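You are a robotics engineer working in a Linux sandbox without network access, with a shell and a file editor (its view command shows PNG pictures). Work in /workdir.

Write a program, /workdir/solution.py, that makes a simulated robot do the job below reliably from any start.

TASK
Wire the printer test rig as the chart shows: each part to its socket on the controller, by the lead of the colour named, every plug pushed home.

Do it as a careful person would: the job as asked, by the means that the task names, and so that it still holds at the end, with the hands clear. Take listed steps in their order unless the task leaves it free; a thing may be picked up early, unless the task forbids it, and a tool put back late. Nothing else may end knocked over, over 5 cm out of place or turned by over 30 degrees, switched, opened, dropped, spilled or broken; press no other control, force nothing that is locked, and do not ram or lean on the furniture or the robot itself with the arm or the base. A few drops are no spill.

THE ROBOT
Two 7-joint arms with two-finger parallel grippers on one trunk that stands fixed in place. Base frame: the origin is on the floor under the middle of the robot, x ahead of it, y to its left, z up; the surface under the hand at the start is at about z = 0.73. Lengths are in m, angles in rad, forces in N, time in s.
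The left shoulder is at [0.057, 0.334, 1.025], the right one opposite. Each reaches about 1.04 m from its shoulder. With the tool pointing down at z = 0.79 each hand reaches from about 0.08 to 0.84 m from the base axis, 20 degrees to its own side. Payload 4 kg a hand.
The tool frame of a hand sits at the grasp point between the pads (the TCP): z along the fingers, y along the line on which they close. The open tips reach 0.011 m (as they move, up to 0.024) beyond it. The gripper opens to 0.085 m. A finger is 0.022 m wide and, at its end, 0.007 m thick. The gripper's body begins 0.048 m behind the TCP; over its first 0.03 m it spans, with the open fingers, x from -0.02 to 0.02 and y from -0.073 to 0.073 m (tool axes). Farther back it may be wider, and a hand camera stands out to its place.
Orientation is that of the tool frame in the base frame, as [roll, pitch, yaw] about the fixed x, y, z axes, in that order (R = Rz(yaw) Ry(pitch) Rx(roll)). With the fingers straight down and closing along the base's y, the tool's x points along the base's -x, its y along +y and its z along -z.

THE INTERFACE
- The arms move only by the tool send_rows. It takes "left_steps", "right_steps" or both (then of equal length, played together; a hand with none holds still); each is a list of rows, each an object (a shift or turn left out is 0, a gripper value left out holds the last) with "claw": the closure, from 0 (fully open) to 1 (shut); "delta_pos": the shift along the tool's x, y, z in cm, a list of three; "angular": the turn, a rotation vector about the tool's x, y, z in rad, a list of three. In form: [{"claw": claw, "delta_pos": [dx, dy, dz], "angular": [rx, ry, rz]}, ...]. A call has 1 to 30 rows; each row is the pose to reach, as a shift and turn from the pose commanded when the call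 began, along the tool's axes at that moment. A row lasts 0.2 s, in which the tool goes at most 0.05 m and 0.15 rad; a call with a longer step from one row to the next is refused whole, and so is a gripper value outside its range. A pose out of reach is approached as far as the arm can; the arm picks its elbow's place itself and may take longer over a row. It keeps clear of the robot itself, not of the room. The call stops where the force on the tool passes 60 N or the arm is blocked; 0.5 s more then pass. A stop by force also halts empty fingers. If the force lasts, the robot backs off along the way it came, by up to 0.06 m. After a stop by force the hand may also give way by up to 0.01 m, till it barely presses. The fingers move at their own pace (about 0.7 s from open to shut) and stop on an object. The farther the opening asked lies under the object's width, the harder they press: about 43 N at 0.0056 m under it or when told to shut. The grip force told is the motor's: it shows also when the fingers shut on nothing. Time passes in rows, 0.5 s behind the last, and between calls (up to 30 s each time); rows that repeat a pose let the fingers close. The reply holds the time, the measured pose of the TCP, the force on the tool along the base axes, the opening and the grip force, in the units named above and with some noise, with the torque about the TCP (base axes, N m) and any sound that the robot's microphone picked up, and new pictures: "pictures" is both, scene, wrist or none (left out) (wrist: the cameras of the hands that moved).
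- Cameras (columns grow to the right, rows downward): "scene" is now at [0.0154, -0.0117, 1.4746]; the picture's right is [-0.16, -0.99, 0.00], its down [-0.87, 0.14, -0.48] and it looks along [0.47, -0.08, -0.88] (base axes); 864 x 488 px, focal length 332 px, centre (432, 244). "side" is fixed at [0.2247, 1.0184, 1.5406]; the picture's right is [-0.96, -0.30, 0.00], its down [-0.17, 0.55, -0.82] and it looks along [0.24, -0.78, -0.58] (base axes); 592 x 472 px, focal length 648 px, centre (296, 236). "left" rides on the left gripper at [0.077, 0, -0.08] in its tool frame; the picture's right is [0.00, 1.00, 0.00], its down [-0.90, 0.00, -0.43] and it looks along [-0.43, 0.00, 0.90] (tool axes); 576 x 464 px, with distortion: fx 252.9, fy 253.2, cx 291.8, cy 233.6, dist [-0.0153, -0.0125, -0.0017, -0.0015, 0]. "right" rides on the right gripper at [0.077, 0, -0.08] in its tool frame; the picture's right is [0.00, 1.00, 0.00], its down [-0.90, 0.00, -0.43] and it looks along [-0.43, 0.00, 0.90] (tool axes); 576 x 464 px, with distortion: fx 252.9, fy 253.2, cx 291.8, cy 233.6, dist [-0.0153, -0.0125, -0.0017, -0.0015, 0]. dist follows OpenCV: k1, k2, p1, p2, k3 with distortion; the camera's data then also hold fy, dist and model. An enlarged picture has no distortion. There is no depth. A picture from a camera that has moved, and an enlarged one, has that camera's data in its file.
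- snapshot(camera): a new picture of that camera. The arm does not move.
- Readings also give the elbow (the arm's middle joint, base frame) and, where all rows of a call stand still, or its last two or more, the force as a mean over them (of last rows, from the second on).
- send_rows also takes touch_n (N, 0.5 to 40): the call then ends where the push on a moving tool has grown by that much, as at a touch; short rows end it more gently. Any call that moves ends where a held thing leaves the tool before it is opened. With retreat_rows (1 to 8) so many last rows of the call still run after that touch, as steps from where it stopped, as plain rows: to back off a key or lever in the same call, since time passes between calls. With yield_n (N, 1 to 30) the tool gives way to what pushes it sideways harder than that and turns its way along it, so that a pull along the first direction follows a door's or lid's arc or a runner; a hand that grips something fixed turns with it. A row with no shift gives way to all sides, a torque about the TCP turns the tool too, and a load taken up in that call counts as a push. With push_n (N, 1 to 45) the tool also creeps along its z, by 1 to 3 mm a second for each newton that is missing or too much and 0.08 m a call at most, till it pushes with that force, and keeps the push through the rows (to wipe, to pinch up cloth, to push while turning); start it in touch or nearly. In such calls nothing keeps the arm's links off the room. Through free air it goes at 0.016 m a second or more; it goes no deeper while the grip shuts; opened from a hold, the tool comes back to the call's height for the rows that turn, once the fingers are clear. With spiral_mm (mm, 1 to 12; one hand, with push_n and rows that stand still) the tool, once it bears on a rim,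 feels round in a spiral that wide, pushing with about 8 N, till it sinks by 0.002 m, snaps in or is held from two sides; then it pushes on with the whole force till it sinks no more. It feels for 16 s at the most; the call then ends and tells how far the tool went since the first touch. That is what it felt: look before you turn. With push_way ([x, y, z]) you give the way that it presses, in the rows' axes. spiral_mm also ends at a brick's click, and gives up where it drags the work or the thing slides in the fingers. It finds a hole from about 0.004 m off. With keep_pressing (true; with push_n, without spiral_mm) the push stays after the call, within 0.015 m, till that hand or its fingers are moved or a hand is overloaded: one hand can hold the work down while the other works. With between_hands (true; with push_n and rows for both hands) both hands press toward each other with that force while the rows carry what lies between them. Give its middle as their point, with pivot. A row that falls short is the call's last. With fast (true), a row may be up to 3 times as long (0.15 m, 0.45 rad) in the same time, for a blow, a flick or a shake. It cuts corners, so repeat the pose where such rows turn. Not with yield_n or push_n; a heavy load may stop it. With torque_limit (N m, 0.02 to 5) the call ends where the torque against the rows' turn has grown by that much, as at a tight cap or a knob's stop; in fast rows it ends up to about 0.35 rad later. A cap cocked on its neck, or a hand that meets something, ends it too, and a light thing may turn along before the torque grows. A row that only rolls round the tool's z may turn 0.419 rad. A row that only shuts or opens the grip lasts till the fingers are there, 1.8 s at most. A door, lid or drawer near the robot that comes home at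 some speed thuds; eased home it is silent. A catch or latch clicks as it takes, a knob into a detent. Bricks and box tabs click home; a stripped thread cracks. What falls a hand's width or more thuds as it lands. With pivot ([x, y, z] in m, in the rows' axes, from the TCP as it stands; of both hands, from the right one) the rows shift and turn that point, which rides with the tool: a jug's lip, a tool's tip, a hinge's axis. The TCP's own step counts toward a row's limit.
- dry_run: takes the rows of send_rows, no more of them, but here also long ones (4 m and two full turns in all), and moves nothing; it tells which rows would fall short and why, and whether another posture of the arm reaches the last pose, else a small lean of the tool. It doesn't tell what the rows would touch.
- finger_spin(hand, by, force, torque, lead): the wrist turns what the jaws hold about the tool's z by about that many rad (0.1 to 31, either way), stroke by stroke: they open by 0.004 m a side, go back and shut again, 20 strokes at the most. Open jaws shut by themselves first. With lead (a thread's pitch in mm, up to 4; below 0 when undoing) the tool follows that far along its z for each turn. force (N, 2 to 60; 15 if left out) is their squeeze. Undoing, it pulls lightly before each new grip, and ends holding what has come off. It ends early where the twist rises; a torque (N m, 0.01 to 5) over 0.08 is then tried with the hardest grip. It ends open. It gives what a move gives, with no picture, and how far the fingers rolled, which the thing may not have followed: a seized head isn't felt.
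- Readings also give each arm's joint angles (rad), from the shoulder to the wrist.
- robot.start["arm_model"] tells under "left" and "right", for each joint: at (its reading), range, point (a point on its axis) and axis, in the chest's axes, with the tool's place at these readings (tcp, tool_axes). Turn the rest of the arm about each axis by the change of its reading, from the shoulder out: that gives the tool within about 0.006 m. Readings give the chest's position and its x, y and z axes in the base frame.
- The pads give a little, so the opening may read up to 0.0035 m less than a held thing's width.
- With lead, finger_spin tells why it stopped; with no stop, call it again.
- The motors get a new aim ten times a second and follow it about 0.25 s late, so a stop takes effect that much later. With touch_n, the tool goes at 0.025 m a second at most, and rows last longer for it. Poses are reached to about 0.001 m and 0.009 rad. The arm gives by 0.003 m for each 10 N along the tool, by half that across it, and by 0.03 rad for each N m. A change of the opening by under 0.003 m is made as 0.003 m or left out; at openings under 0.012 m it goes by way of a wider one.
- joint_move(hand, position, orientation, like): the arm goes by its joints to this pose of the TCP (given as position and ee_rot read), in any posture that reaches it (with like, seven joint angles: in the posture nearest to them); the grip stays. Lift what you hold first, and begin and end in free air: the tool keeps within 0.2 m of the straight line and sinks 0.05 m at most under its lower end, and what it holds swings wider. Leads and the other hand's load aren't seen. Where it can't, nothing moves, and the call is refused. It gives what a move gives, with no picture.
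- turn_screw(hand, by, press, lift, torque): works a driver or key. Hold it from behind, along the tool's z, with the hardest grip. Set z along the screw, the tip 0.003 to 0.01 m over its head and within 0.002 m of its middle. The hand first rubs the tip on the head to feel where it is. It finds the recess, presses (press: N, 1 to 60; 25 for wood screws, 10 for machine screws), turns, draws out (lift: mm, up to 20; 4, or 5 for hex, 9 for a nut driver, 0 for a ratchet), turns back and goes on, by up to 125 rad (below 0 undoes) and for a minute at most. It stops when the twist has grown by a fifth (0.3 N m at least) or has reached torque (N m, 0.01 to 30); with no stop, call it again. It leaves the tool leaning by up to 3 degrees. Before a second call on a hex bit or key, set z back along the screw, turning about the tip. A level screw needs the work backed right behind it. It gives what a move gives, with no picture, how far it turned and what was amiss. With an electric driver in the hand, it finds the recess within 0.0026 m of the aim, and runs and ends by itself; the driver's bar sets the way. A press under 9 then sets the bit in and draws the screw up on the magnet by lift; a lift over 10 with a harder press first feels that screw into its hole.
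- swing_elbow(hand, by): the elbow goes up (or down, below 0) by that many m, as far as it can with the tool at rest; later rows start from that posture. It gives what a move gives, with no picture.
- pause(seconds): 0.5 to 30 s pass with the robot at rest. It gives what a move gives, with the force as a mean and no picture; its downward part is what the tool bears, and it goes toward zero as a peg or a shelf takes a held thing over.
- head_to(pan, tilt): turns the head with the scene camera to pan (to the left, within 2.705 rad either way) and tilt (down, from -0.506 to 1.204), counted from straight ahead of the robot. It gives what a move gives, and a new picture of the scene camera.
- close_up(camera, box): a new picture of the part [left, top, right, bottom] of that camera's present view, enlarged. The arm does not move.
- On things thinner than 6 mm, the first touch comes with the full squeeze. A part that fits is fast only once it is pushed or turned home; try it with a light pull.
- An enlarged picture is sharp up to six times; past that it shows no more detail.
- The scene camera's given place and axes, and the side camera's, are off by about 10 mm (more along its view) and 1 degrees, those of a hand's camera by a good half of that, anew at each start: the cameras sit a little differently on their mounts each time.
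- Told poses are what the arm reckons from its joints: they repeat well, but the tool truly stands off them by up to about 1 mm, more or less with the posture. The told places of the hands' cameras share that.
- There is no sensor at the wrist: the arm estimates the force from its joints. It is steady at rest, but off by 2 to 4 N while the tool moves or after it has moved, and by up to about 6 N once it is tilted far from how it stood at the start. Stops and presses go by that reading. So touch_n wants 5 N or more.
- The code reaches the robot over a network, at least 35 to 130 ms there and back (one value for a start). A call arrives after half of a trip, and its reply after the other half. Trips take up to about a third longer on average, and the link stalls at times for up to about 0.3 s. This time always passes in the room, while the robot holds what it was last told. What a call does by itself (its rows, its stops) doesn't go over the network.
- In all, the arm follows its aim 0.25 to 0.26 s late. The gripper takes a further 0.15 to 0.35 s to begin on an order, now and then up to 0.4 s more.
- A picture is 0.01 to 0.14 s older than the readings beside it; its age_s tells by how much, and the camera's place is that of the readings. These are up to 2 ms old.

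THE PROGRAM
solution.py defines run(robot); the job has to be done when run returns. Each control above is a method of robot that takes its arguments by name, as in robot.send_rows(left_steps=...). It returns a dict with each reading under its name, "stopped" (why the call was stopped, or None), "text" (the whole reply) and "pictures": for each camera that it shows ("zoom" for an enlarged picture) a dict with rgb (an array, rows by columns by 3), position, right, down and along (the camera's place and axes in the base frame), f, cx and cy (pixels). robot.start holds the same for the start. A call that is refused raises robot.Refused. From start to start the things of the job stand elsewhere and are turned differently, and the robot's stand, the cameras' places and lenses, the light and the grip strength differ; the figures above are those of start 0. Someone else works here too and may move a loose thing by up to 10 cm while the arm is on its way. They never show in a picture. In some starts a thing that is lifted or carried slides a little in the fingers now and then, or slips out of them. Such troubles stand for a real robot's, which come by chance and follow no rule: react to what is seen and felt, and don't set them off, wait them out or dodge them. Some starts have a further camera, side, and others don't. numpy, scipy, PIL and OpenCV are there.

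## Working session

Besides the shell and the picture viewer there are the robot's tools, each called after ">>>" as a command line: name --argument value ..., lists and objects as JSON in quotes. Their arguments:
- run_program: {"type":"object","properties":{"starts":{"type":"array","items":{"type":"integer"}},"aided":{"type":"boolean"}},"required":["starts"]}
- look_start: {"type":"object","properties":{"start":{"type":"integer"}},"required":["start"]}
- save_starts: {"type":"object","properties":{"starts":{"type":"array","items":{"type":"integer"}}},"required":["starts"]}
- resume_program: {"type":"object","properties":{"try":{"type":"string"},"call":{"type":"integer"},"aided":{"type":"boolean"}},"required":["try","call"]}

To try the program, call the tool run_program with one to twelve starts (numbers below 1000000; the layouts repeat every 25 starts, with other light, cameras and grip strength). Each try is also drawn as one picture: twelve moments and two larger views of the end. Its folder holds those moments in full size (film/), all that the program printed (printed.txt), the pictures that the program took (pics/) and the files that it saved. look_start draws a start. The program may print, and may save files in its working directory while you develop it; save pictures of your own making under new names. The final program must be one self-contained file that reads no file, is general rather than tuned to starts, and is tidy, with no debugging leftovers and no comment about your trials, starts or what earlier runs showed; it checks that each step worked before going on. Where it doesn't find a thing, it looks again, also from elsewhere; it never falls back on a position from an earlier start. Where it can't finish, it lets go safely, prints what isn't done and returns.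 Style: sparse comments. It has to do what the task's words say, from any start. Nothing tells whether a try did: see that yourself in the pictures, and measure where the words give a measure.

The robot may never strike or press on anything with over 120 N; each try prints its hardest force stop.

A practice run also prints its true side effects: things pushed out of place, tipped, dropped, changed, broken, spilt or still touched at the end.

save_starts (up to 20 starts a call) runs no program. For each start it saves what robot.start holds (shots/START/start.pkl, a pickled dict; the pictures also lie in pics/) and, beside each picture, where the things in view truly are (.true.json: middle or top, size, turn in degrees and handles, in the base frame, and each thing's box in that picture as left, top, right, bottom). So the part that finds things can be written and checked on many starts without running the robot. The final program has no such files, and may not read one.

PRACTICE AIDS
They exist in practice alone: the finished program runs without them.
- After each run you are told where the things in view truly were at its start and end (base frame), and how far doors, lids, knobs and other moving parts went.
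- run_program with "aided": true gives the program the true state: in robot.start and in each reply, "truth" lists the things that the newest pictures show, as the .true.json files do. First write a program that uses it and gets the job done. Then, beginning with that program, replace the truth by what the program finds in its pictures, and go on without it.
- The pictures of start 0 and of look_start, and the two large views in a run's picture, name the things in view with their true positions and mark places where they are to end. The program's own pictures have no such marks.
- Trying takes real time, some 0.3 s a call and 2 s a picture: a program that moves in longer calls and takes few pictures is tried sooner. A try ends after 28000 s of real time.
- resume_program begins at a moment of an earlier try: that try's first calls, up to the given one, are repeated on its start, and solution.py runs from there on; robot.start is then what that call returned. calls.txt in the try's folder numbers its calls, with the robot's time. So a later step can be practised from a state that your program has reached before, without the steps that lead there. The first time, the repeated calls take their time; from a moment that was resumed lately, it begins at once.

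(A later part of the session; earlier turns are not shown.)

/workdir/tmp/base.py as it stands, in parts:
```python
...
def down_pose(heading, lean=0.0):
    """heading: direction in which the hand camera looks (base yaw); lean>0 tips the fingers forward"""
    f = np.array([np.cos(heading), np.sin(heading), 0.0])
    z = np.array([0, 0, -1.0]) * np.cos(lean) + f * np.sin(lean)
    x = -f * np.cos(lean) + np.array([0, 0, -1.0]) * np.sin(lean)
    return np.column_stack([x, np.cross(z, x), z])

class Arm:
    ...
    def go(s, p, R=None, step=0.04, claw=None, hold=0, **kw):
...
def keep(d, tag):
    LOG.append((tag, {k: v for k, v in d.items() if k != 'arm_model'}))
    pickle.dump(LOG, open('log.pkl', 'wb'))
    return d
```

View /workdir/tmp/a.png

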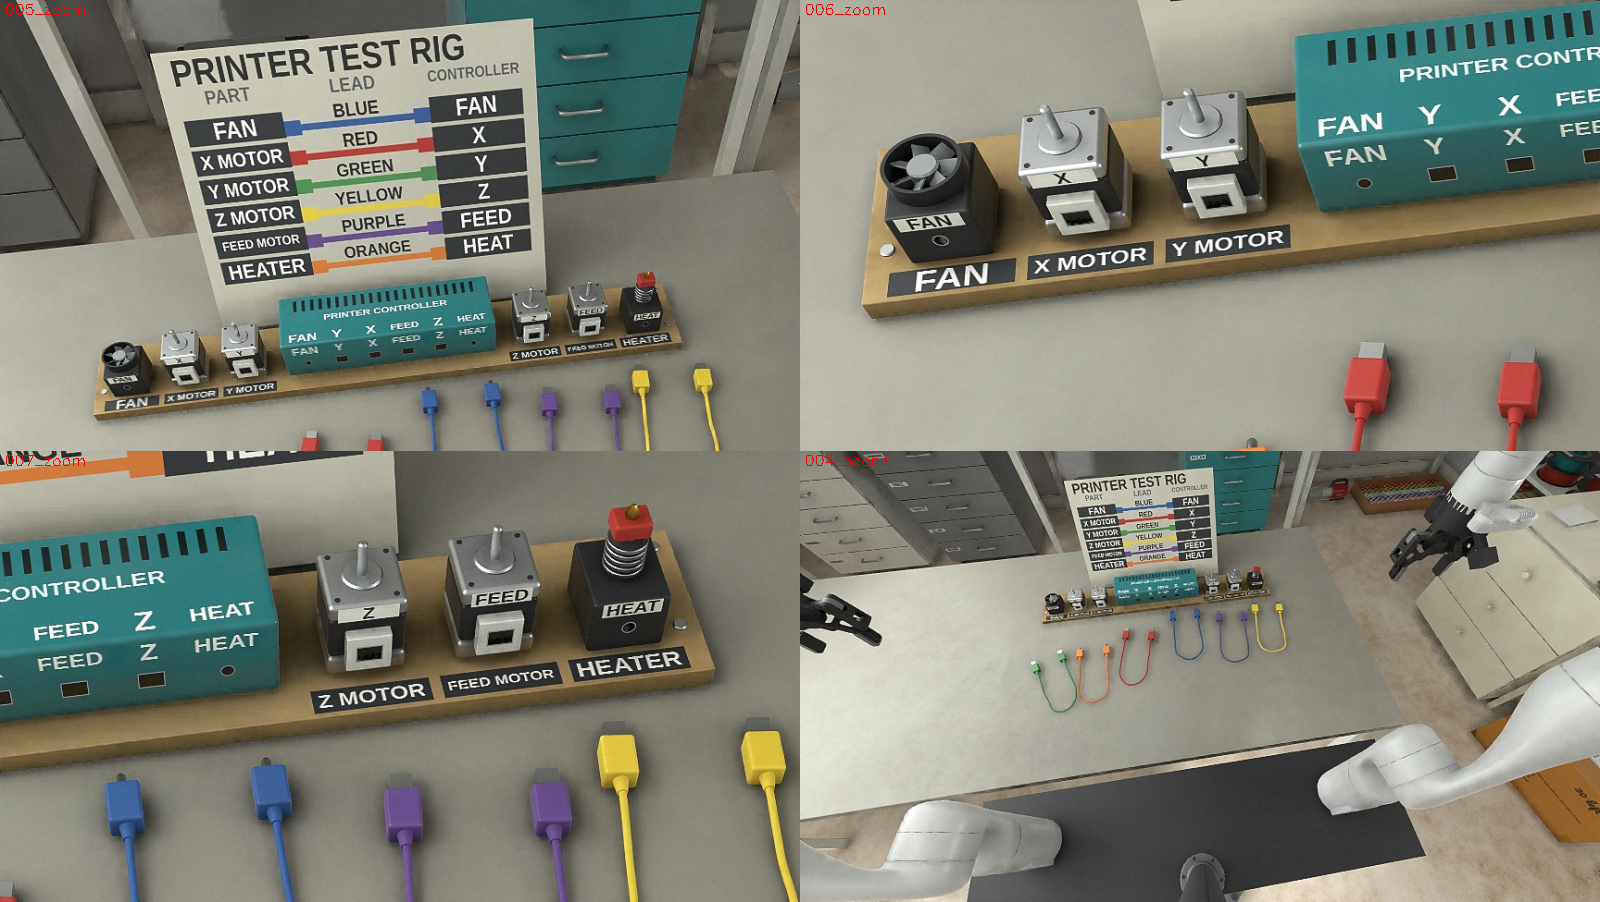

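View /workdir/tmp/b.png

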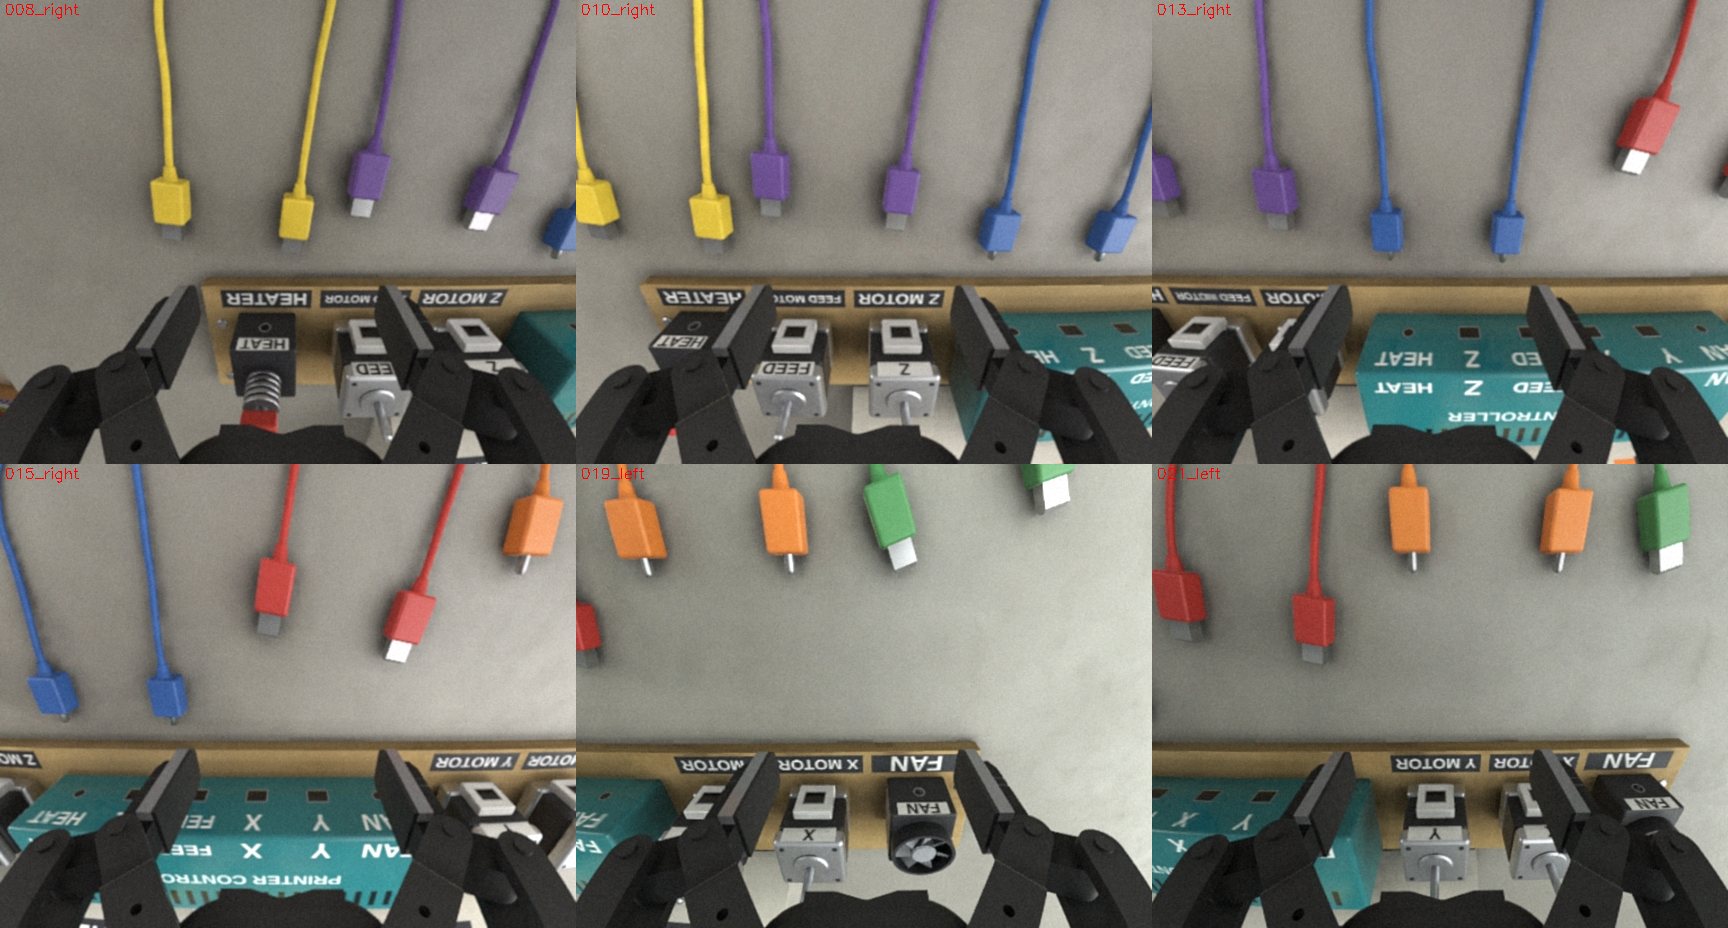

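View /workdir/tmp/c.png

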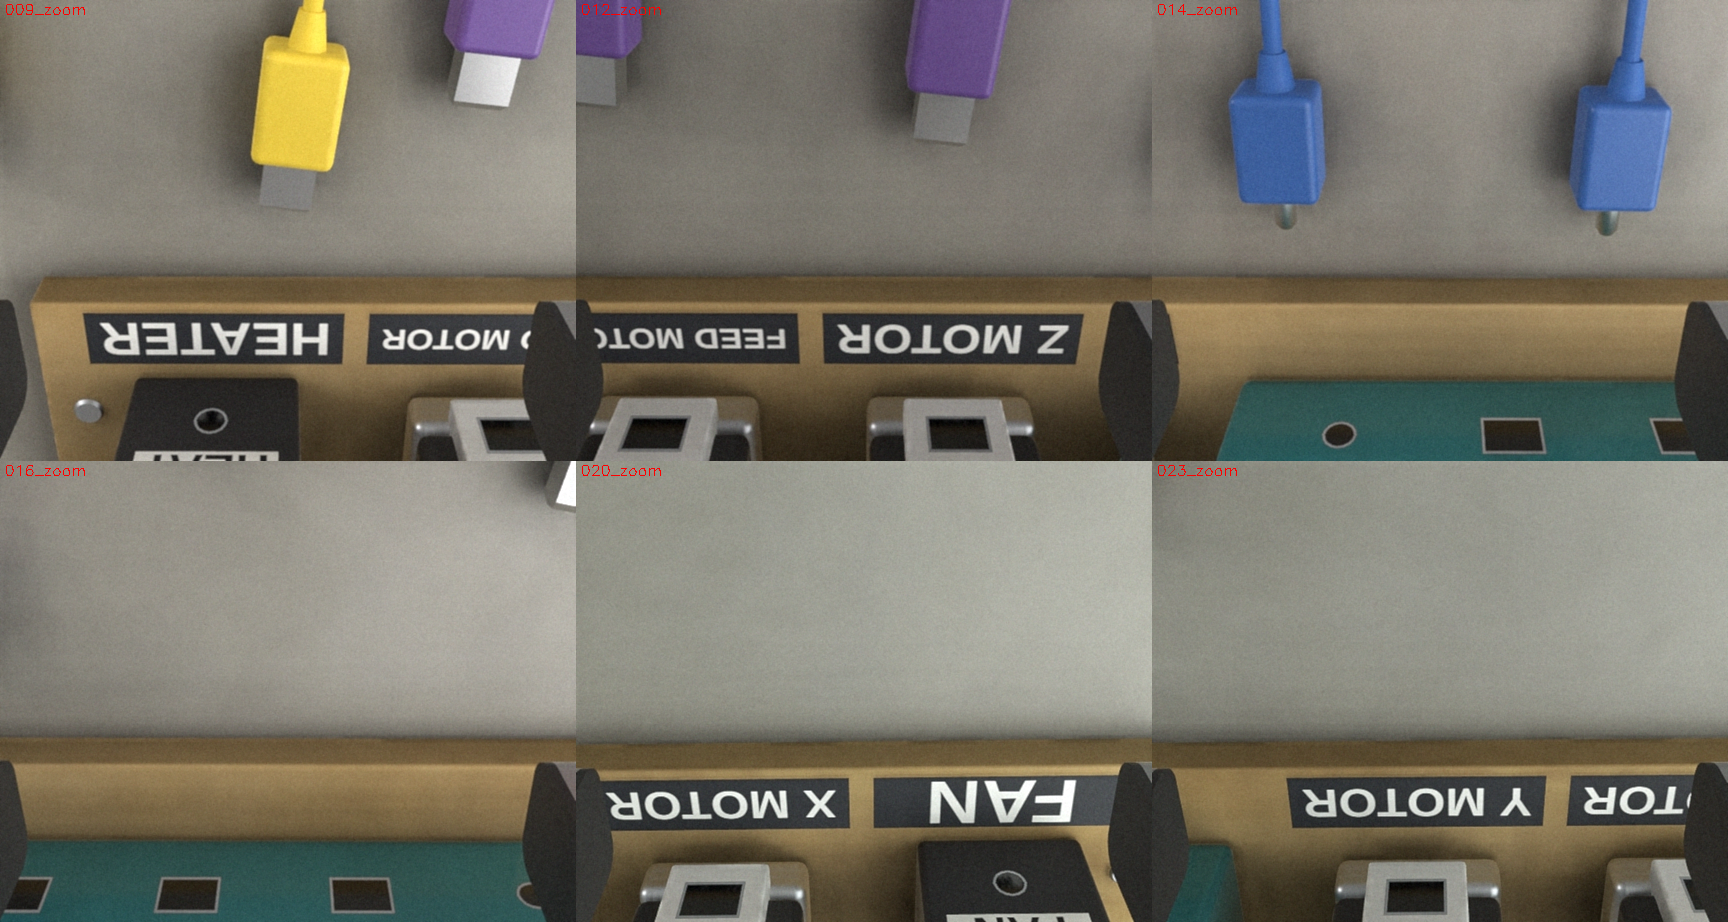

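```bash
cd /workdir; cat tmp/base.py > solution.py; cat >> solution.py <<'E'
def proj(c, P):
    d = np.array(P) - c['position']
    return c['cx'] + c['f'] * (d @ c['right']) / (d @ c['along']), c['cy'] + c['f'] * (d @ c['down']) / (d @ c['along'])
def cam_of(A):
    R = A.R
    return dict(position=A.p + R @ [0.077, 0, -0.08], right=R @ [0, 1, 0], down=R @ [-0.9026, 0, -0.4304], along=R @ [-0.4304, 0, 0.9026], f=252.9, cx=291.8, cy=233.6)
def zoom(robot, A, P, k, tag):
    u, v = proj(cam_of(A), P); w, h = 288 / k, 232 / k
    u = min(max(u, w), 576 - w); v = min(max(v, h), 464 - h)
    return keep(robot.close_up(camera=A.side, box=[int(u - w), int(v - h), int(u + w), int(v + h)]), tag)
def run(robot):
    R, L = Arm(robot, 'right'), Arm(robot, 'left')
    L.go([0.40, 0.55, 1.05])
    for y, yaw, lean, x, z in [(-0.28, 0, .7, .64, .82), (-0.2, 0.4, .5, .65, .82), (-0.2, -0.4, .5, .65, .82), (-0.1, 0, .8, .64, .82), (0, 0.4, .6, .64, .83), (0.0, 0, .7, .64, .82), (0.1, 0.0, .7, .64, .82), (-0.05, 0, 0, .68, .86), (-0.24, 0.0, 0, .68, .87)]:
        keep(R.go([x, y, z], down_pose(yaw, lean), pictures='wrist', hold=2), 'R')
        zoom(robot, R, [0.71, y + 0.07 * np.tan(yaw), 0.765], 2.0, 'Rz')
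        if yaw == 0 and lean > 0.6: zoom(robot, R, [0.71, y + 0.02, 0.765], 5.0, 'Rzz')
    R.go([0.55, -0.2, 0.85], down_pose(0.0))
    keep(R.go([0.60, -0.19, 0.775], down_pose(np.pi / 2), pictures='wrist', hold=2), 'side')
    zoom(robot, R, [0.603, -0.158, 0.737], 4, 'pz'); zoom(robot, R, [0.595, -0.234, 0.737], 3, 'pz')
    keep(R.go([0.61, -0.11, 0.775], down_pose(np.pi / 2), pictures='wrist', hold=2), 'side')
    zoom(robot, R, [0.627, -0.093, 0.737], 4, 'pz')
    keep(R.go([0.56, -0.2, 0.80], down_pose(2.6), pictures='wrist', hold=2), 'front')
    zoom(robot, R, [0.603, -0.158, 0.737], 4, 'pz')
    keep(R.go([0.52, -0.12, 0.78], down_pose(2.8), pictures='wrist', hold=2), 'front')
    R.go([0.5, -0.2, 0.9], down_pose(1.4)); R.go([0.4, -0.3, 0.9], down_pose(0))
    for c in (0, 0.3, 0.55, 0.8, 1.0):
        d = robot.send_rows(right_steps=[{'claw': c}] * 3, pictures='wrist'); keep(d, f'claw{c}'); print(c, d['right_opening'], d['time_s'])
    R.go([0.40, -0.5, 1.05], claw=0)
    for y, yaw, lean, x, z in [(0.28, 0, .7, .64, .82), (0.2, 0.4, .5, .65, .82), (0.2, -0.4, .5, .65, .82), (0.1, 0, .8, .64, .82), (0, -0.4, .6, .64, .83), (0.0, 0, .7, .64, .82), (0.05, 0, 0, .68, .86), (0.24, 0.0, 0, .68, .87)]:
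        keep(L.go([x, y, z], down_pose(yaw, lean), pictures='wrist', hold=2), 'L')
        zoom(robot, L, [0.71, y + 0.07 * np.tan(yaw), 0.765], 2.0, 'Lz')
E
```

```text
(no output)
```

>>> run_program --starts '[0]'

```text
start 0: the program ran to its end; ended at 70 s after 56 calls; force stops 0; side effects: none; picture: runs/003_start0/film.png
truly, at the start (base frame, m): blue test lead middle [0.53, -0.053, 0.733]; blue lead plug middle [0.629, -0.017, 0.737], turned -91.0 degrees; blue lead plug middle [0.627, -0.093, 0.737], turned -91.0 degrees; red test lead middle [0.476, 0.11, 0.733]; red lead plug middle [0.582, 0.128, 0.737], turned -101.0 degrees; red lead plug middle [0.567, 0.053, 0.737], turned -101.0 degrees; green test lead middle [0.426, 0.314, 0.733]; green lead plug middle [0.507, 0.384, 0.737], turned -70.0 degrees; green lead plug middle [0.533, 0.313, 0.737], turned -70.0 degrees; yellow test lead middle [0.516, -0.3, 0.733]; yellow lead plug middle [0.62, -0.275, 0.737], turned -97.0 degrees; yellow lead plug middle [0.61, -0.351, 0.737], turned -97.0 degrees; purple test lead middle [0.5, -0.185, 0.733]; purple lead plug middle [0.603, -0.158, 0.737], turned -97.0 degrees; purple lead plug middle [0.595, -0.234, 0.737], turned -97.0 degrees; orange test lead middle [0.437, 0.224, 0.733]
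truly, at the end (base frame, m): blue test lead middle [0.53, -0.053, 0.733]; blue lead plug middle [0.629, -0.017, 0.737], turned -91.0 degrees; blue lead plug middle [0.627, -0.093, 0.737], turned -91.0 degrees; red test lead middle [0.476, 0.11, 0.733]; red lead plug middle [0.582, 0.128, 0.737], turned -101.0 degrees; red lead plug middle [0.567, 0.053, 0.737], turned -101.0 degrees; green test lead middle [0.426, 0.314, 0.733]; green lead plug middle [0.507, 0.384, 0.737], turned -70.0 degrees; green lead plug middle [0.533, 0.313, 0.737], turned -70.0 degrees; yellow test lead middle [0.516, -0.3, 0.733]; yellow lead plug middle [0.62, -0.275, 0.737], turned -97.0 degrees; yellow lead plug middle [0.61, -0.351, 0.737], turned -97.0 degrees; purple test lead middle [0.5, -0.185, 0.733]; purple lead plug middle [0.603, -0.158, 0.737], turned -97.0 degrees; purple lead plug middle [0.595, -0.234, 0.737], turned -97.0 degrees; orange test lead middle [0.437, 0.224, 0.733]
top None
[8.7] right go [ 0.65 -0.2   0.82] err [0.3 1.1 0.4] 0.001 F [ 1.7  3.3 -0.5] open 0.0852 stop None
[11.1] right go [ 0.65 -0.2   0.82] err [-0.1  0.   0.1] 0.002 F [ 1.2  3.6 -0.5] open 0.0852 stop None
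[13.4] right go [ 0.64 -0.1   0.82] err [-0.4  0.4  0.2] 0.005 F [ 1.2  3.1 -1.5] open 0.0852 stop None
[15.4] right go [0.64 0.   0.83] err [ 0.  -0.   0.2] 0.004 F [1.6 2.5 1.3] open 0.0852 stop None
[17.3] right go [0.64 0.   0.82] err [-0.1  0.4  0.4] 0.004 F [ 1.   2.2 -0.3] open 0.0852 stop None
[19.1] right go [0.64 0.1  0.82] err [0.4 0.3 0. ] 0.004 F [ 1.3  3.6 -2.2] open 0.0852 stop None
[21.5] right go [ 0.68 -0.05  0.86] err [0.  0.  0.2] 0.004 F [-0.9  0.3 -1.9] open 0.0852 stop None
[23.6] right go [ 0.68 -0.24  0.87] err [0.1 0.3 0.3] 0.004 F [-0.5  2.4 -1.7] open 0.0852 stop None
[25.2] right go [ 0.55 -0.2   0.85] err [-0.3  0.6  0.1] 0.008 F [-2.1  1.7 -1.6] open 0.0852 stop None
[29.0] right go [ 0.6   -0.19   0.775] err [0.  0.6 0. ] 0.004 F [-0.5  1.9 -1.6] open 0.0852 stop None
[30.8] right go [ 0.61  -0.11   0.775] err [-0.2  0.7  0.1] 0.004 F [ 0.   1.1 -1.4] open 0.0852 stop None
[33.7] right go [ 0.56 -0.2   0.8 ] err [0.  0.6 0. ] 0.004 F [-1.4  1.6 -0.5] open 0.0852 stop None
[35.4] right go [ 0.52 -0.12  0.78] err [-0.4  0.6 -0.4] 0.004 F [ 1.1  1.5 -1.5] open 0.0852 stop None
[38.4] right go [ 0.5 -0.2  0.9] err [ 0.  -0.3  0.4] 0.004 F [ 0.1  1.5 -1.4] open 0.0852 stop None
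[41.4] right go [ 0.4 -0.3  0.9] err [0.2 0.3 0.3] 0.004 F [ 0.5  0.8 -1.4] open 0.0852 stop None
0 0.0852 42.5
0.3 0.0592 44.4
0.55 0.0384 46.0
0.8 0.0173 47.6
1.0 0.0 49.2
[51.2] right go [ 0.4  -0.5   1.05] err [-0.5 -0.3 -0.2] 0.004 F [-1.6  0.1  0.2] open 0.0852 stop None
[55.2] left go [0.64 0.28 0.82] err [ 0.1 -0.1  0.3] 0.004 F [ 1.8 -3.3 -1.2] open 0.0852 stop None
[57.1] left go [0.65 0.2  0.82] err [ 0.1  0.  -0.2] 0.004 F [-0.1 -2.6  0.5] open 0.0852 stop None
[59.6] left go [0.65 0.2  0.82] err [0.6 0.5 0. ] 0.004 F [ 1.1 -3.3 -0.3] open 0.0852 stop None
[61.9] left go [0.64 0.1  0.82] err [0.2 0.  0.2] 0.003 F [ 1.9 -2.3 -1.3] open 0.0852 stop None
[63.8] left go [0.64 0.   0.83] err [ 0.2 -0.2  0.3] 0.007 F [ 3.5 -2.9 -1.2] open 0.0852 stop None
[65.7] left go [0.64 0.   0.82] err [0.1 0.3 0.4] 0.003 F [ 1.3 -2.5  0.1] open 0.0852 stop None
[68.1] left go [0.68 0.05 0.86] err [0.  0.2 0.1] 0.003 F [ 1.5 -2.  -0.1] open 0.0852 stop None
[70.2] left go [0.68 0.24 0.87] err [0.  0.4 0.1] 0.003 F [ 0.1 -1.2  0.1] open 0.0852 stop None
```

```bash
cd /workdir; cat > tmp/lg.py <<'E'
import pickle,sys,cv2,numpy as np
def load(run):
    import glob
    return pickle.load(open(glob.glob(f'/workdir/runs/{run:03d}_*/log.pkl')[0],'rb'))
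def sheet(ims,out,ncol=3,w=576,names=None):
    o=[]
    for k,im in enumerate(ims):
        h=int(im.shape[0]*w/im.shape[1]); im=cv2.resize(np.ascontiguousarray(im[...,::-1]),(w,h),interpolation=cv2.INTER_AREA if w<im.shape[1] else cv2.INTER_CUBIC)
        if names: cv2.putText(im,str(names[k]),(4,14),0,0.5,(0,0,255),1)
        o.append(im)
    H=max(i.shape[0] for i in o)
    o=[np.pad(i,((0,H-i.shape[0]),(0,0),(0,0))) for i in o]
    while len(o)%ncol: o.append(np.zeros_like(o[0]))
    cv2.imwrite(out,np.vstack([np.hstack(o[i:i+ncol]) for i in range(0,len(o),ncol)]))
def pic(d): return list(d['pictures'].values())[0]
if __name__=='__main__':
    L=load(int(sys.argv[1]))
    if len(sys.argv)==2: print([(i,t) for i,(t,d) in enumerate(L)])
    else:
        idx=[int(a) for a in sys.argv[4:]]
        sheet([pic(L[i][1])['rgb'] for i in idx],'/workdir/tmp/a.png',int(sys.argv[2]),int(sys.argv[3]),[f'{i} {L[i][0]}' for i in idx])
E
python3 tmp/lg.py 3; python3 tmp/lg.py 3 3 576 0 1 2 7 8 9 12 13 14
```

```text
[(0, 'R'), (1, 'Rz'), (2, 'Rzz'), (3, 'R'), (4, 'Rz'), (5, 'R'), (6, 'Rz'), (7, 'R'), (8, 'Rz'), (9, 'Rzz'), (10, 'R'), (11, 'Rz'), (12, 'R'), (13, 'Rz'), (14, 'Rzz'), (15, 'R'), (16, 'Rz'), (17, 'Rzz'), (18, 'R'), (19, 'Rz'), (20, 'R'), (21, 'Rz'), (22, 'side'), (23, 'pz'), (24, 'pz'), (25, 'side'), (26, 'pz'), (27, 'front'), (28, 'pz'), (29, 'front'), (30, 'claw0'), (31, 'claw0.3'), (32, 'claw0.55'), (33, 'claw0.8'), (34, 'claw1.0'), (35, 'L'), (36, 'Lz'), (37, 'L'), (38, 'Lz'), (39, 'L'), (40, 'Lz'), (41, 'L'), (42, 'Lz'), (43, 'L'), (44, 'Lz'), (45, 'L'), (46, 'Lz'), (47, 'L'), (48, 'Lz'), (49, 'L'), (50, 'Lz')]
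```

View /workdir/tmp/a.png

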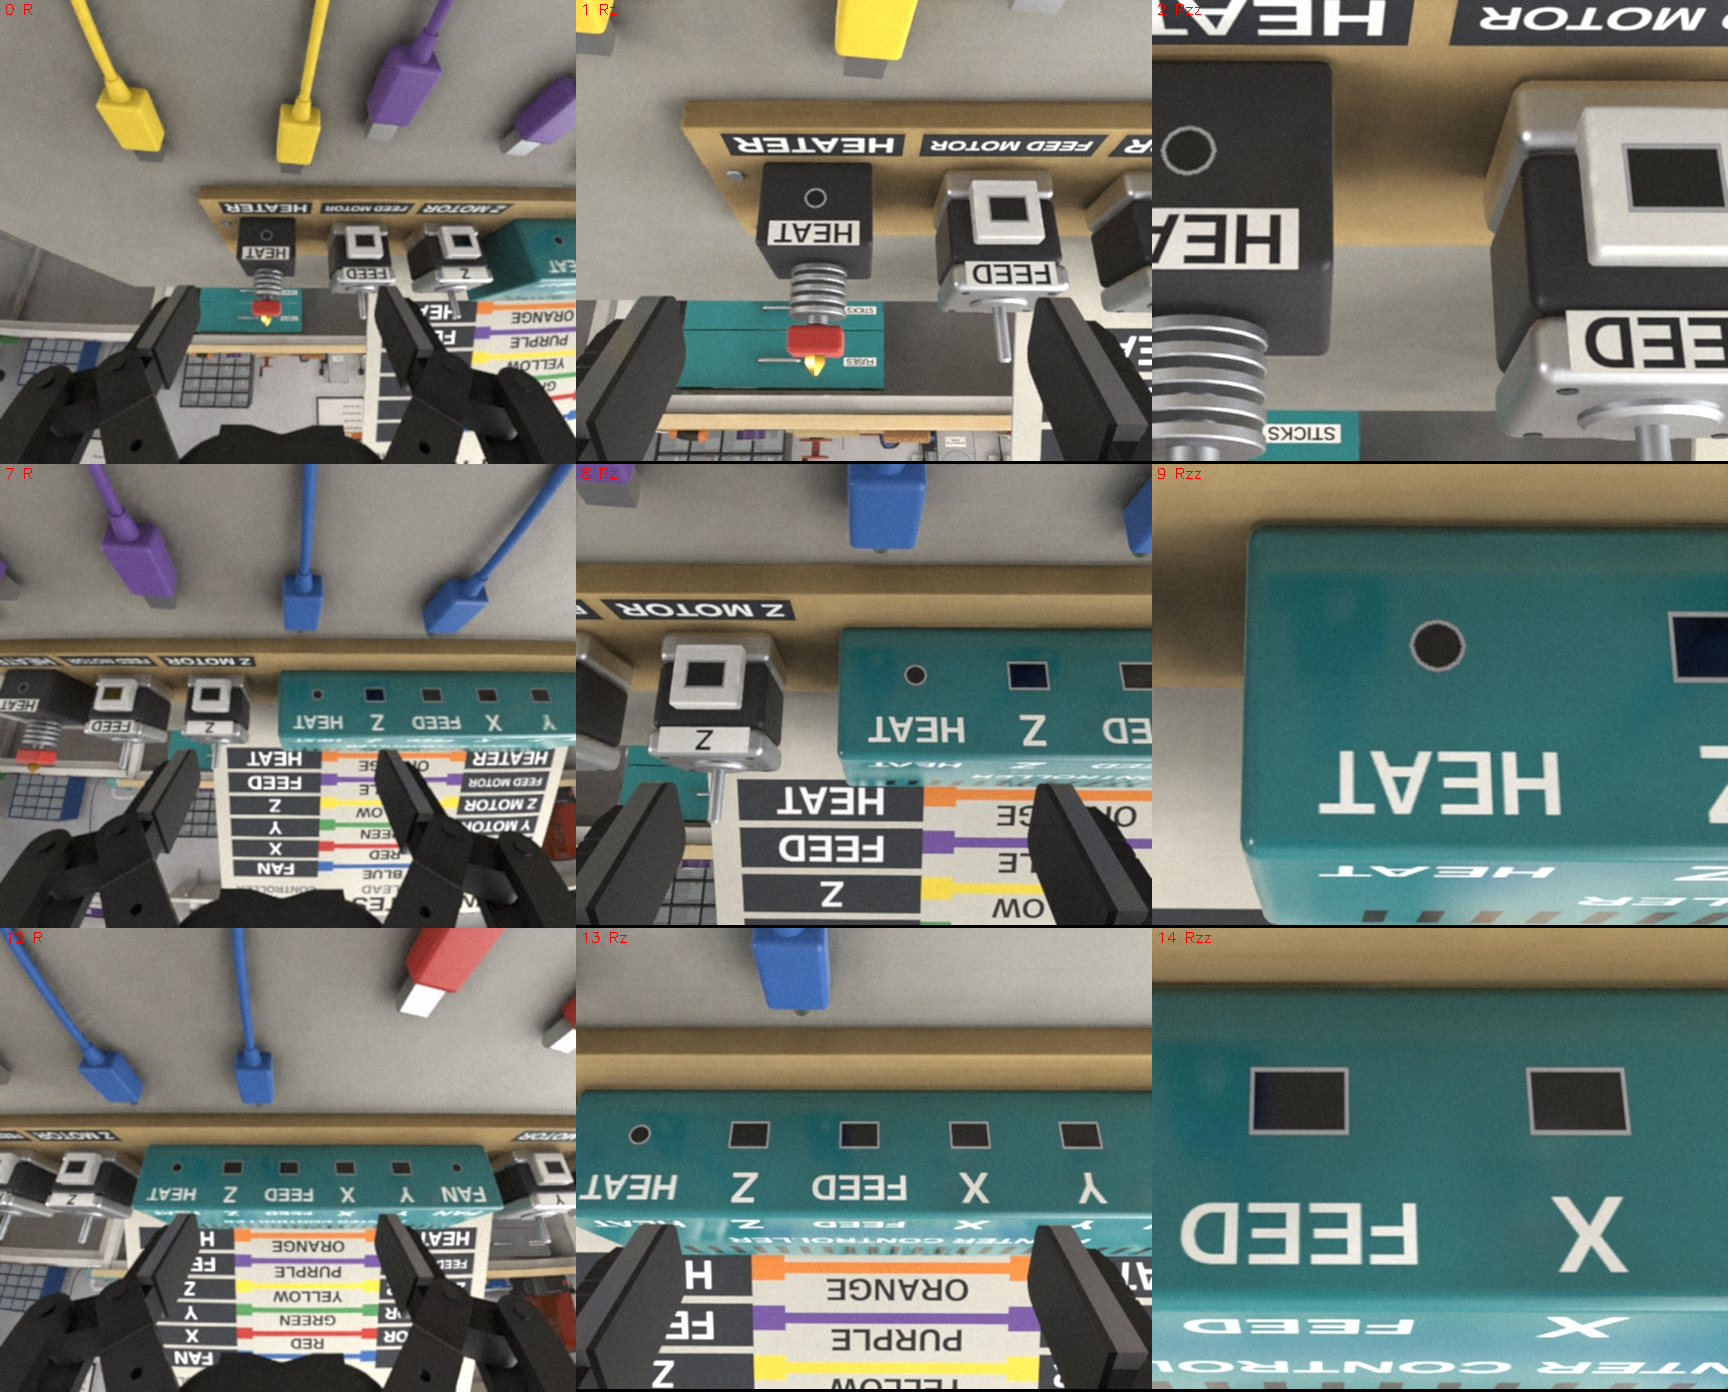

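```bash
cd /workdir; python3 tmp/lg.py 3 3 576 22 23 24 26 27 28 30 32 33
```

```text
(no output)
```

View /workdir/tmp/a.png

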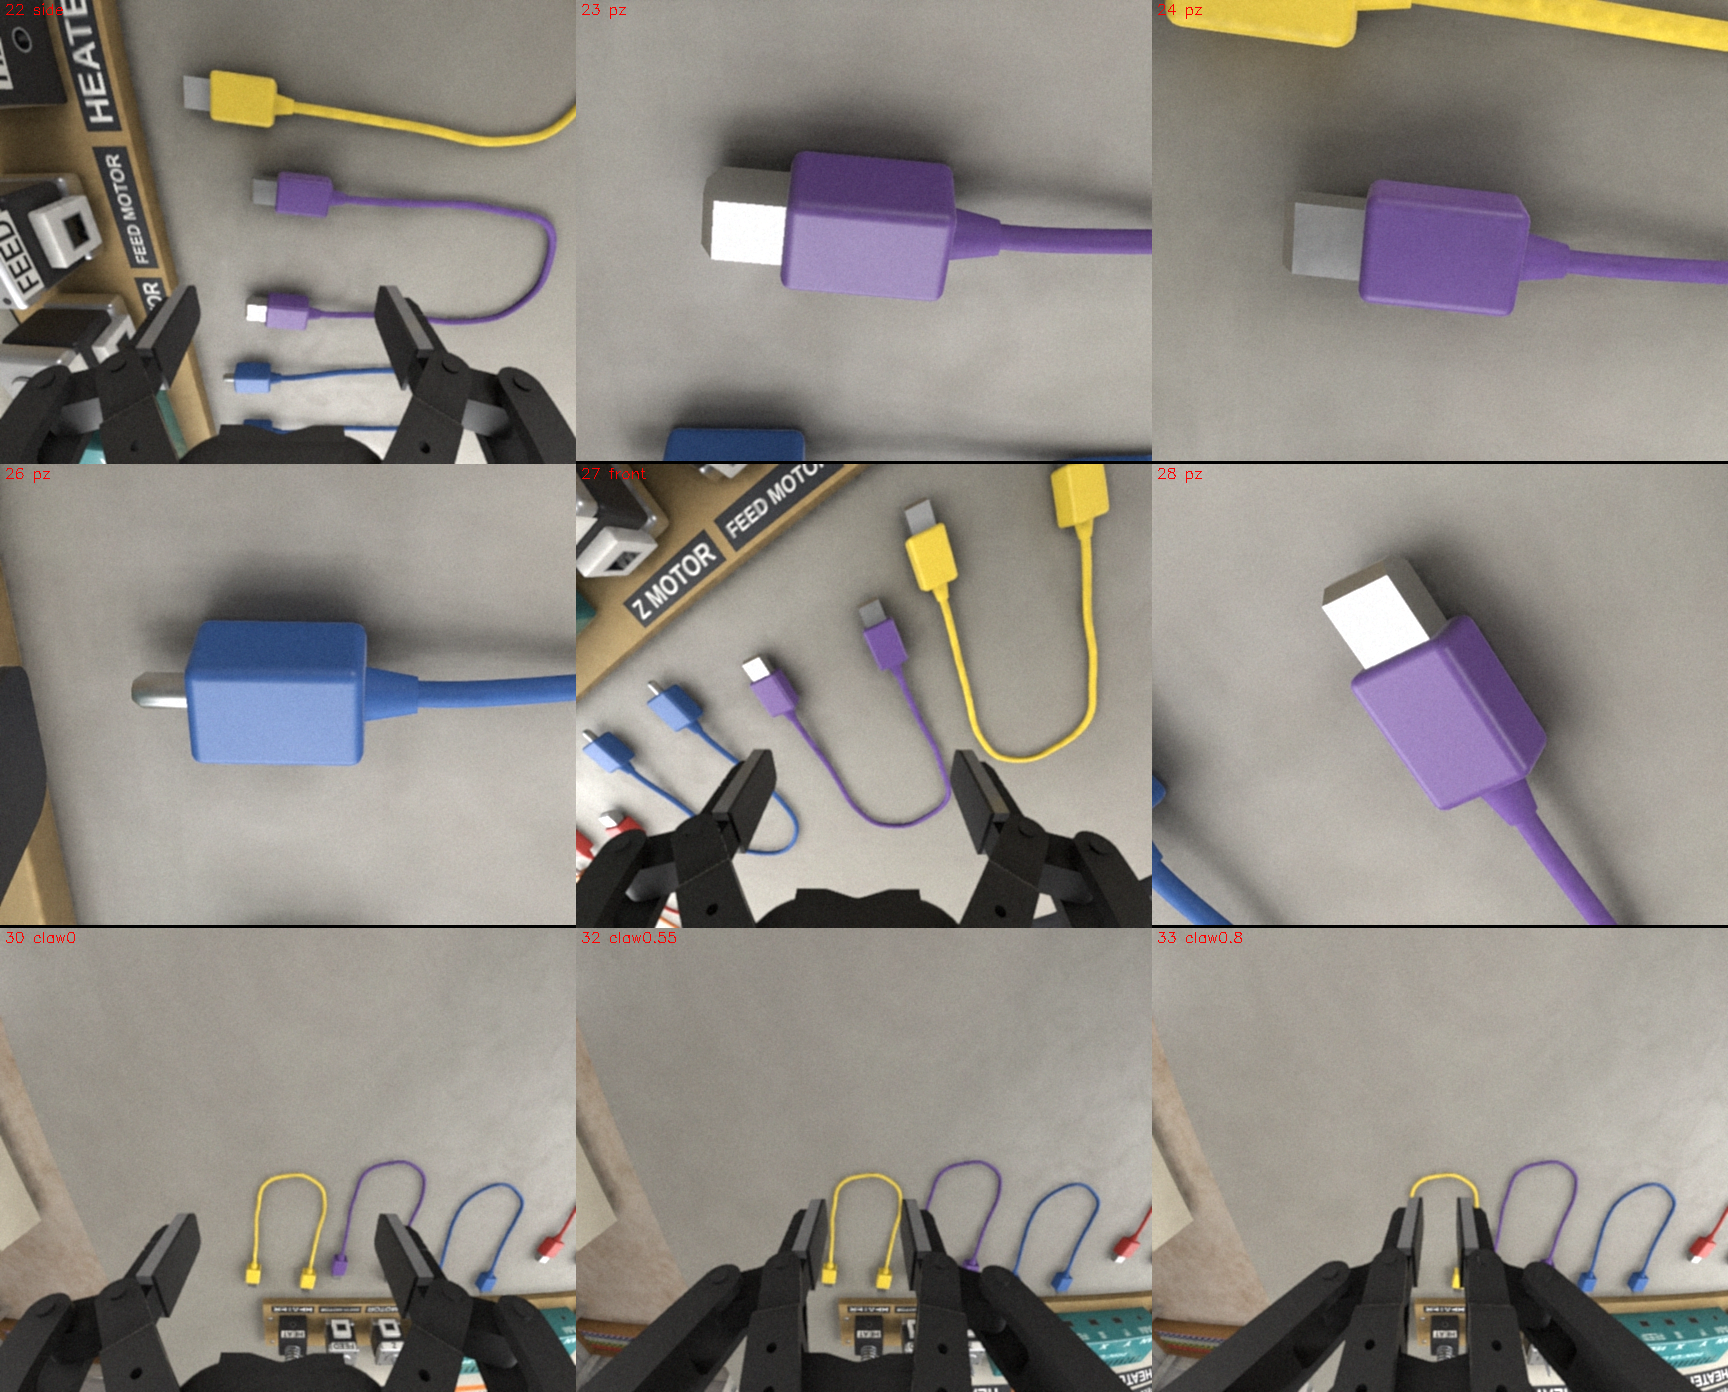

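```bash
cd /workdir; cat > tmp/sfm.py <<'E'
import sys; sys.path.insert(0,'/workdir/tmp')
from lg import *
from scipy.spatial.transform import Rotation as Rot
from scipy.optimize import least_squares
L=load(3)
def camRt(c):
    R=np.column_stack([c['right'],c['down'],c['along']]); u,_,vt=np.linalg.svd(R); return u@vt,np.array(c['position'])
def norm(c,pts):
    K=np.array([[c['f'],0,c['cx']],[0,c.get('fy',c['f']),c['cy']],[0,0,1]])
    return cv2.undistortPoints(pts.reshape(-1,1,2).astype(np.float64),K,np.array(c.get('dist',[0,0,0,0,0.]))).reshape(-1,2)
def calib(idx):
    sift=cv2.SIFT_create(); V=[]
    for i in idx:
        c=pic(L[i][1]); g=cv2.cvtColor(c['rgb'],cv2.COLOR_RGB2GRAY)
        k,d=sift.detectAndCompute(g,None); p=np.array([a.pt for a in k])-0.25
        V.append((c,norm(c,p+0.5),d,*camRt(c)))
    M=[]
    for a in range(len(V)):
        for b in range(a+1,len(V)):
            if np.linalg.norm(V[a][4]-V[b][4])<0.02: continue
            m=cv2.BFMatcher().knnMatch(V[a][2],V[b][2],k=2)
            for x,y in m:
                if x.distance<0.7*y.distance: M.append((a,b,*V[a][1][x.queryIdx],*V[b][1][x.trainIdx]))
    M=np.array(M); A=M[:,0].astype(int);B=M[:,1].astype(int)
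    Rs=np.array([v[3] for v in V]); Ts=np.array([v[4] for v in V])
    def tri(x,sel):
        dR=Rot.from_rotvec(x[:3]).as_matrix(); R=Rs@dR; T=Ts+Rs@x[3:6]
        a,b=A[sel],B[sel]
        da=np.einsum('nij,nj->ni',R[a],np.c_[M[sel,2:4],np.ones(sel.sum())]); db=np.einsum('nij,nj->ni',R[b],np.c_[M[sel,4:6],np.ones(sel.sum())])
        n=np.cross(da,db); nn=np.linalg.norm(n,axis=1); w=T[b]-T[a]
        ta=np.einsum('ni,ni->n',np.cross(w,db),n)/nn**2
        return np.einsum('ni,ni->n',w,n)/nn, T[a]+da*ta[:,None]
    e,P=tri(np.zeros(6),np.ones(len(M),bool))
    sel=(abs(e)<0.008)&(P[:,0]>0.6)&(P[:,0]<0.85)&(P[:,2]>0.7)&(P[:,2]<0.9)
    r=least_squares(lambda x:tri(x,sel)[0]*1000,np.zeros(6),loss='cauchy',f_scale=0.3,x_scale=0.01)
    print(sel.sum(),r.x[:3]*57.3,r.x[3:]*1000,np.median(abs(r.fun)), np.sqrt(np.diag(np.linalg.inv(r.jac.T@r.jac)))*0.3*1000)
    return r.x
xr=calib(range(0,22)); xl=calib(range(35,51))
np.save('/workdir/tmp/he0.npy',np.array([xr,xl]))
E
python3 tmp/sfm.py
```

```text
4196 [ 0.17496276 -0.24860513 -0.21689673] [ 2.58580467 -0.65186012 -5.13960993] 0.26251427422873785 [0.36390576 0.30438777 0.12223551 0.07982375 0.15065497 0.07099983]
3504 [-0.07473557  0.32350921  0.30650938] [ 0.18249283 -3.49145386 -5.15932547] 0.3326684491504456 [0.34481917 0.30750795 0.14027465 0.08954255 0.15779331 0.07094788]
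```

```bash
cd /workdir; cat > tmp/rect.py <<'E'
import sys; sys.path.insert(0,'/workdir/tmp')
from lg import *
from scipy.spatial.transform import Rotation as Rot
he=np.load('/workdir/tmp/he0.npy')
def fix(c,x):
    R=np.column_stack([c['right'],c['down'],c['along']]); u,_,vt=np.linalg.svd(R); R=u@vt
    return R@Rot.from_rotvec(x[:3]).as_matrix(), np.array(c['position'])+R@x[3:6]
def project(c,x,P):
    R,T=fix(c,x); q=(P.reshape(-1,3)-T)@R
    a,b=q[:,0]/q[:,2],q[:,1]/q[:,2]
    k1,k2,p1,p2,k3=c.get('dist',np.zeros(5)); r2=a*a+b*b; f=1+k1*r2+k2*r2*r2
    a,b=a*f+2*p1*a*b+p2*(r2+2*a*a), b*f+p1*(r2+2*b*b)+2*p2*a*b
    uv=np.c_[c['cx']+c['f']*a-0.5,c['cy']+c.get('fy',c['f'])*b-0.5]; uv[(q[:,2]<0)|(r2>3)]=-10
    return uv.reshape(P.shape[:-1]+(2,))
def warp(c,x,o,eu,ev,w,h):
    P=o+np.arange(w)[None,:,None]*eu+np.arange(h)[:,None,None]*ev
    uv=project(c,x,P).astype(np.float32)
    return cv2.remap(c['rgb'],uv[...,0],uv[...,1],cv2.INTER_CUBIC)
if __name__=='__main__':
    L=load(3)
    # find face plane by NCC between views
    def ncc(a,b):
        a=cv2.cvtColor(a,cv2.COLOR_RGB2GRAY).astype(float);b=cv2.cvtColor(b,cv2.COLOR_RGB2GRAY).astype(float)
        return np.corrcoef(a.ravel(),b.ravel())[0,1]
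    s=0.0002
    def sweep(name,i,j,h,f,rng):
        r=[(ncc(*[warp(pic(L[k][1]),he[h],*f(t)) for k in (i,j)]),t) for t in rng]; print(name,max(r))
    sweep('ctl R',11,13,0,lambda t:(np.array([t,0.06,0.785]),np.array([0,-s,0]),np.array([0,0,-s]),400,170),np.arange(.69,.73,.0002))
    sweep('ctl R2',8,13,0,lambda t:(np.array([t,-0.02,0.785]),np.array([0,-s,0]),np.array([0,0,-s]),400,170),np.arange(.69,.73,.0002))
    sweep('ctl L',44,46,1,lambda t:(np.array([t,0.02,0.785]),np.array([0,-s,0]),np.array([0,0,-s]),400,170),np.arange(.69,.73,.0002))
    sweep('board R',4,6,0,lambda t:(np.array([.697,-0.14,t]),np.array([0,-s,0]),np.array([-s,0,0]),500,90),np.arange(.73,.76,.0002))
    sweep('board R',1,21,0,lambda t:(np.array([.697,-0.2,t]),np.array([0,-s,0]),np.array([-s,0,0]),500,90),np.arange(.73,.76,.0002))
    sweep('board L',36,50,1,lambda t:(np.array([.697,0.33,t]),np.array([0,-s,0]),np.array([-s,0,0]),500,90),np.arange(.73,.76,.0002))
    sweep('motor R',4,6,0,lambda t:(np.array([t,-0.16,0.772]),np.array([0,-s,0]),np.array([0,0,-s]),100,100),np.arange(.69,.73,.0002))
    sweep('heat R',1,21,0,lambda t:(np.array([t,-0.28,0.782]),np.array([0,-s,0]),np.array([0,0,-s]),160,150),np.arange(.69,.73,.0002))
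    sweep('ctl top',19,13,0,lambda t:(np.array([.73,0.0,t]),np.array([0,-s,0]),np.array([-s,0,0]),500,90),np.arange(.77,.81,.0002))
E
python3 tmp/rect.py
```

```text
ctl R (np.float64(0.987015677970476), np.float64(0.69))
ctl R2 (np.float64(0.9700870170076814), np.float64(0.6905999999999999))
ctl L (np.float64(0.9842282720006638), np.float64(0.6925999999999997))
board R (np.float64(0.9810736329143432), np.float64(0.7433999999999985))
board R (np.float64(0.7220717146006681), np.float64(0.7429999999999986))
board L (np.float64(0.6923855892335602), np.float64(0.7417999999999987))
motor R (np.float64(0.8318081447731306), np.float64(0.6907999999999999))
heat R (np.float64(0.7812005919173581), np.float64(0.69))
ctl top (np.float64(0.6355052176193124), np.float64(0.7929999999999975))
```

```bash
cd /workdir; sed -i 's/np.arange(.69,.73,.0002)/np.arange(.66,.71,.0002)/; s/np.array(\[.697,/np.array([.685,/' tmp/rect.py; python3 tmp/rect.py; cat > tmp/rect2.py <<'E'
from rect import *
L=load(3)
def grid(im,o,du,dv,step=0.01):
    im=im.copy()
    for k in range(im.shape[1]):
        v=o[0]+k*du
        if abs(v/step-round(v/step))<abs(du)/step/2: cv2.line(im,(k,0),(k,8),(255,0,0),1); cv2.putText(im,f'{v*1000:.0f}',(k-12,20),0,0.35,(255,0,0),1)
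    for k in range(im.shape[0]):
        v=o[1]+k*dv
        if abs(v/step-round(v/step))<abs(dv)/step/2: cv2.line(im,(0,k),(8,k),(255,0,0),1); cv2.putText(im,f'{v*1000:.0f}',(10,k+4),0,0.35,(255,0,0),1)
    return im
s=0.00025
o=[]
for i,h,y0 in [(12,0,0.22),(0,0,0.0-0.02),(35,1,0.40)]:
    o.append(grid(warp(pic(L[i][1]),he[h],np.array([0.690,y0,0.83]),np.array([0,-s,0]),np.array([0,0,-s]),1600,400),(y0,0.83),-s,-s))
cv2.imwrite('/workdir/tmp/a.png',np.vstack(o)[...,::-1])
E
cd tmp; python3 rect2.py
```

```text
ctl R (np.float64(0.987015677970476), np.float64(0.6899999999999967))
ctl R2 (np.float64(0.9700870170076814), np.float64(0.6905999999999967))
ctl L (np.float64(0.9842282720006638), np.float64(0.6925999999999964))
board R (np.float64(0.9825796163048475), np.float64(0.7431999999999985))
board R (np.float64(0.7699452057904062), np.float64(0.7429999999999986))
board L (np.float64(0.7165282097253601), np.float64(0.7419999999999987))
motor R (np.float64(0.8318081447731306), np.float64(0.6907999999999966))
heat R (np.float64(0.7812005919173581), np.float64(0.6899999999999967))
ctl top (np.float64(0.6355052176193124), np.float64(0.7929999999999975))
```

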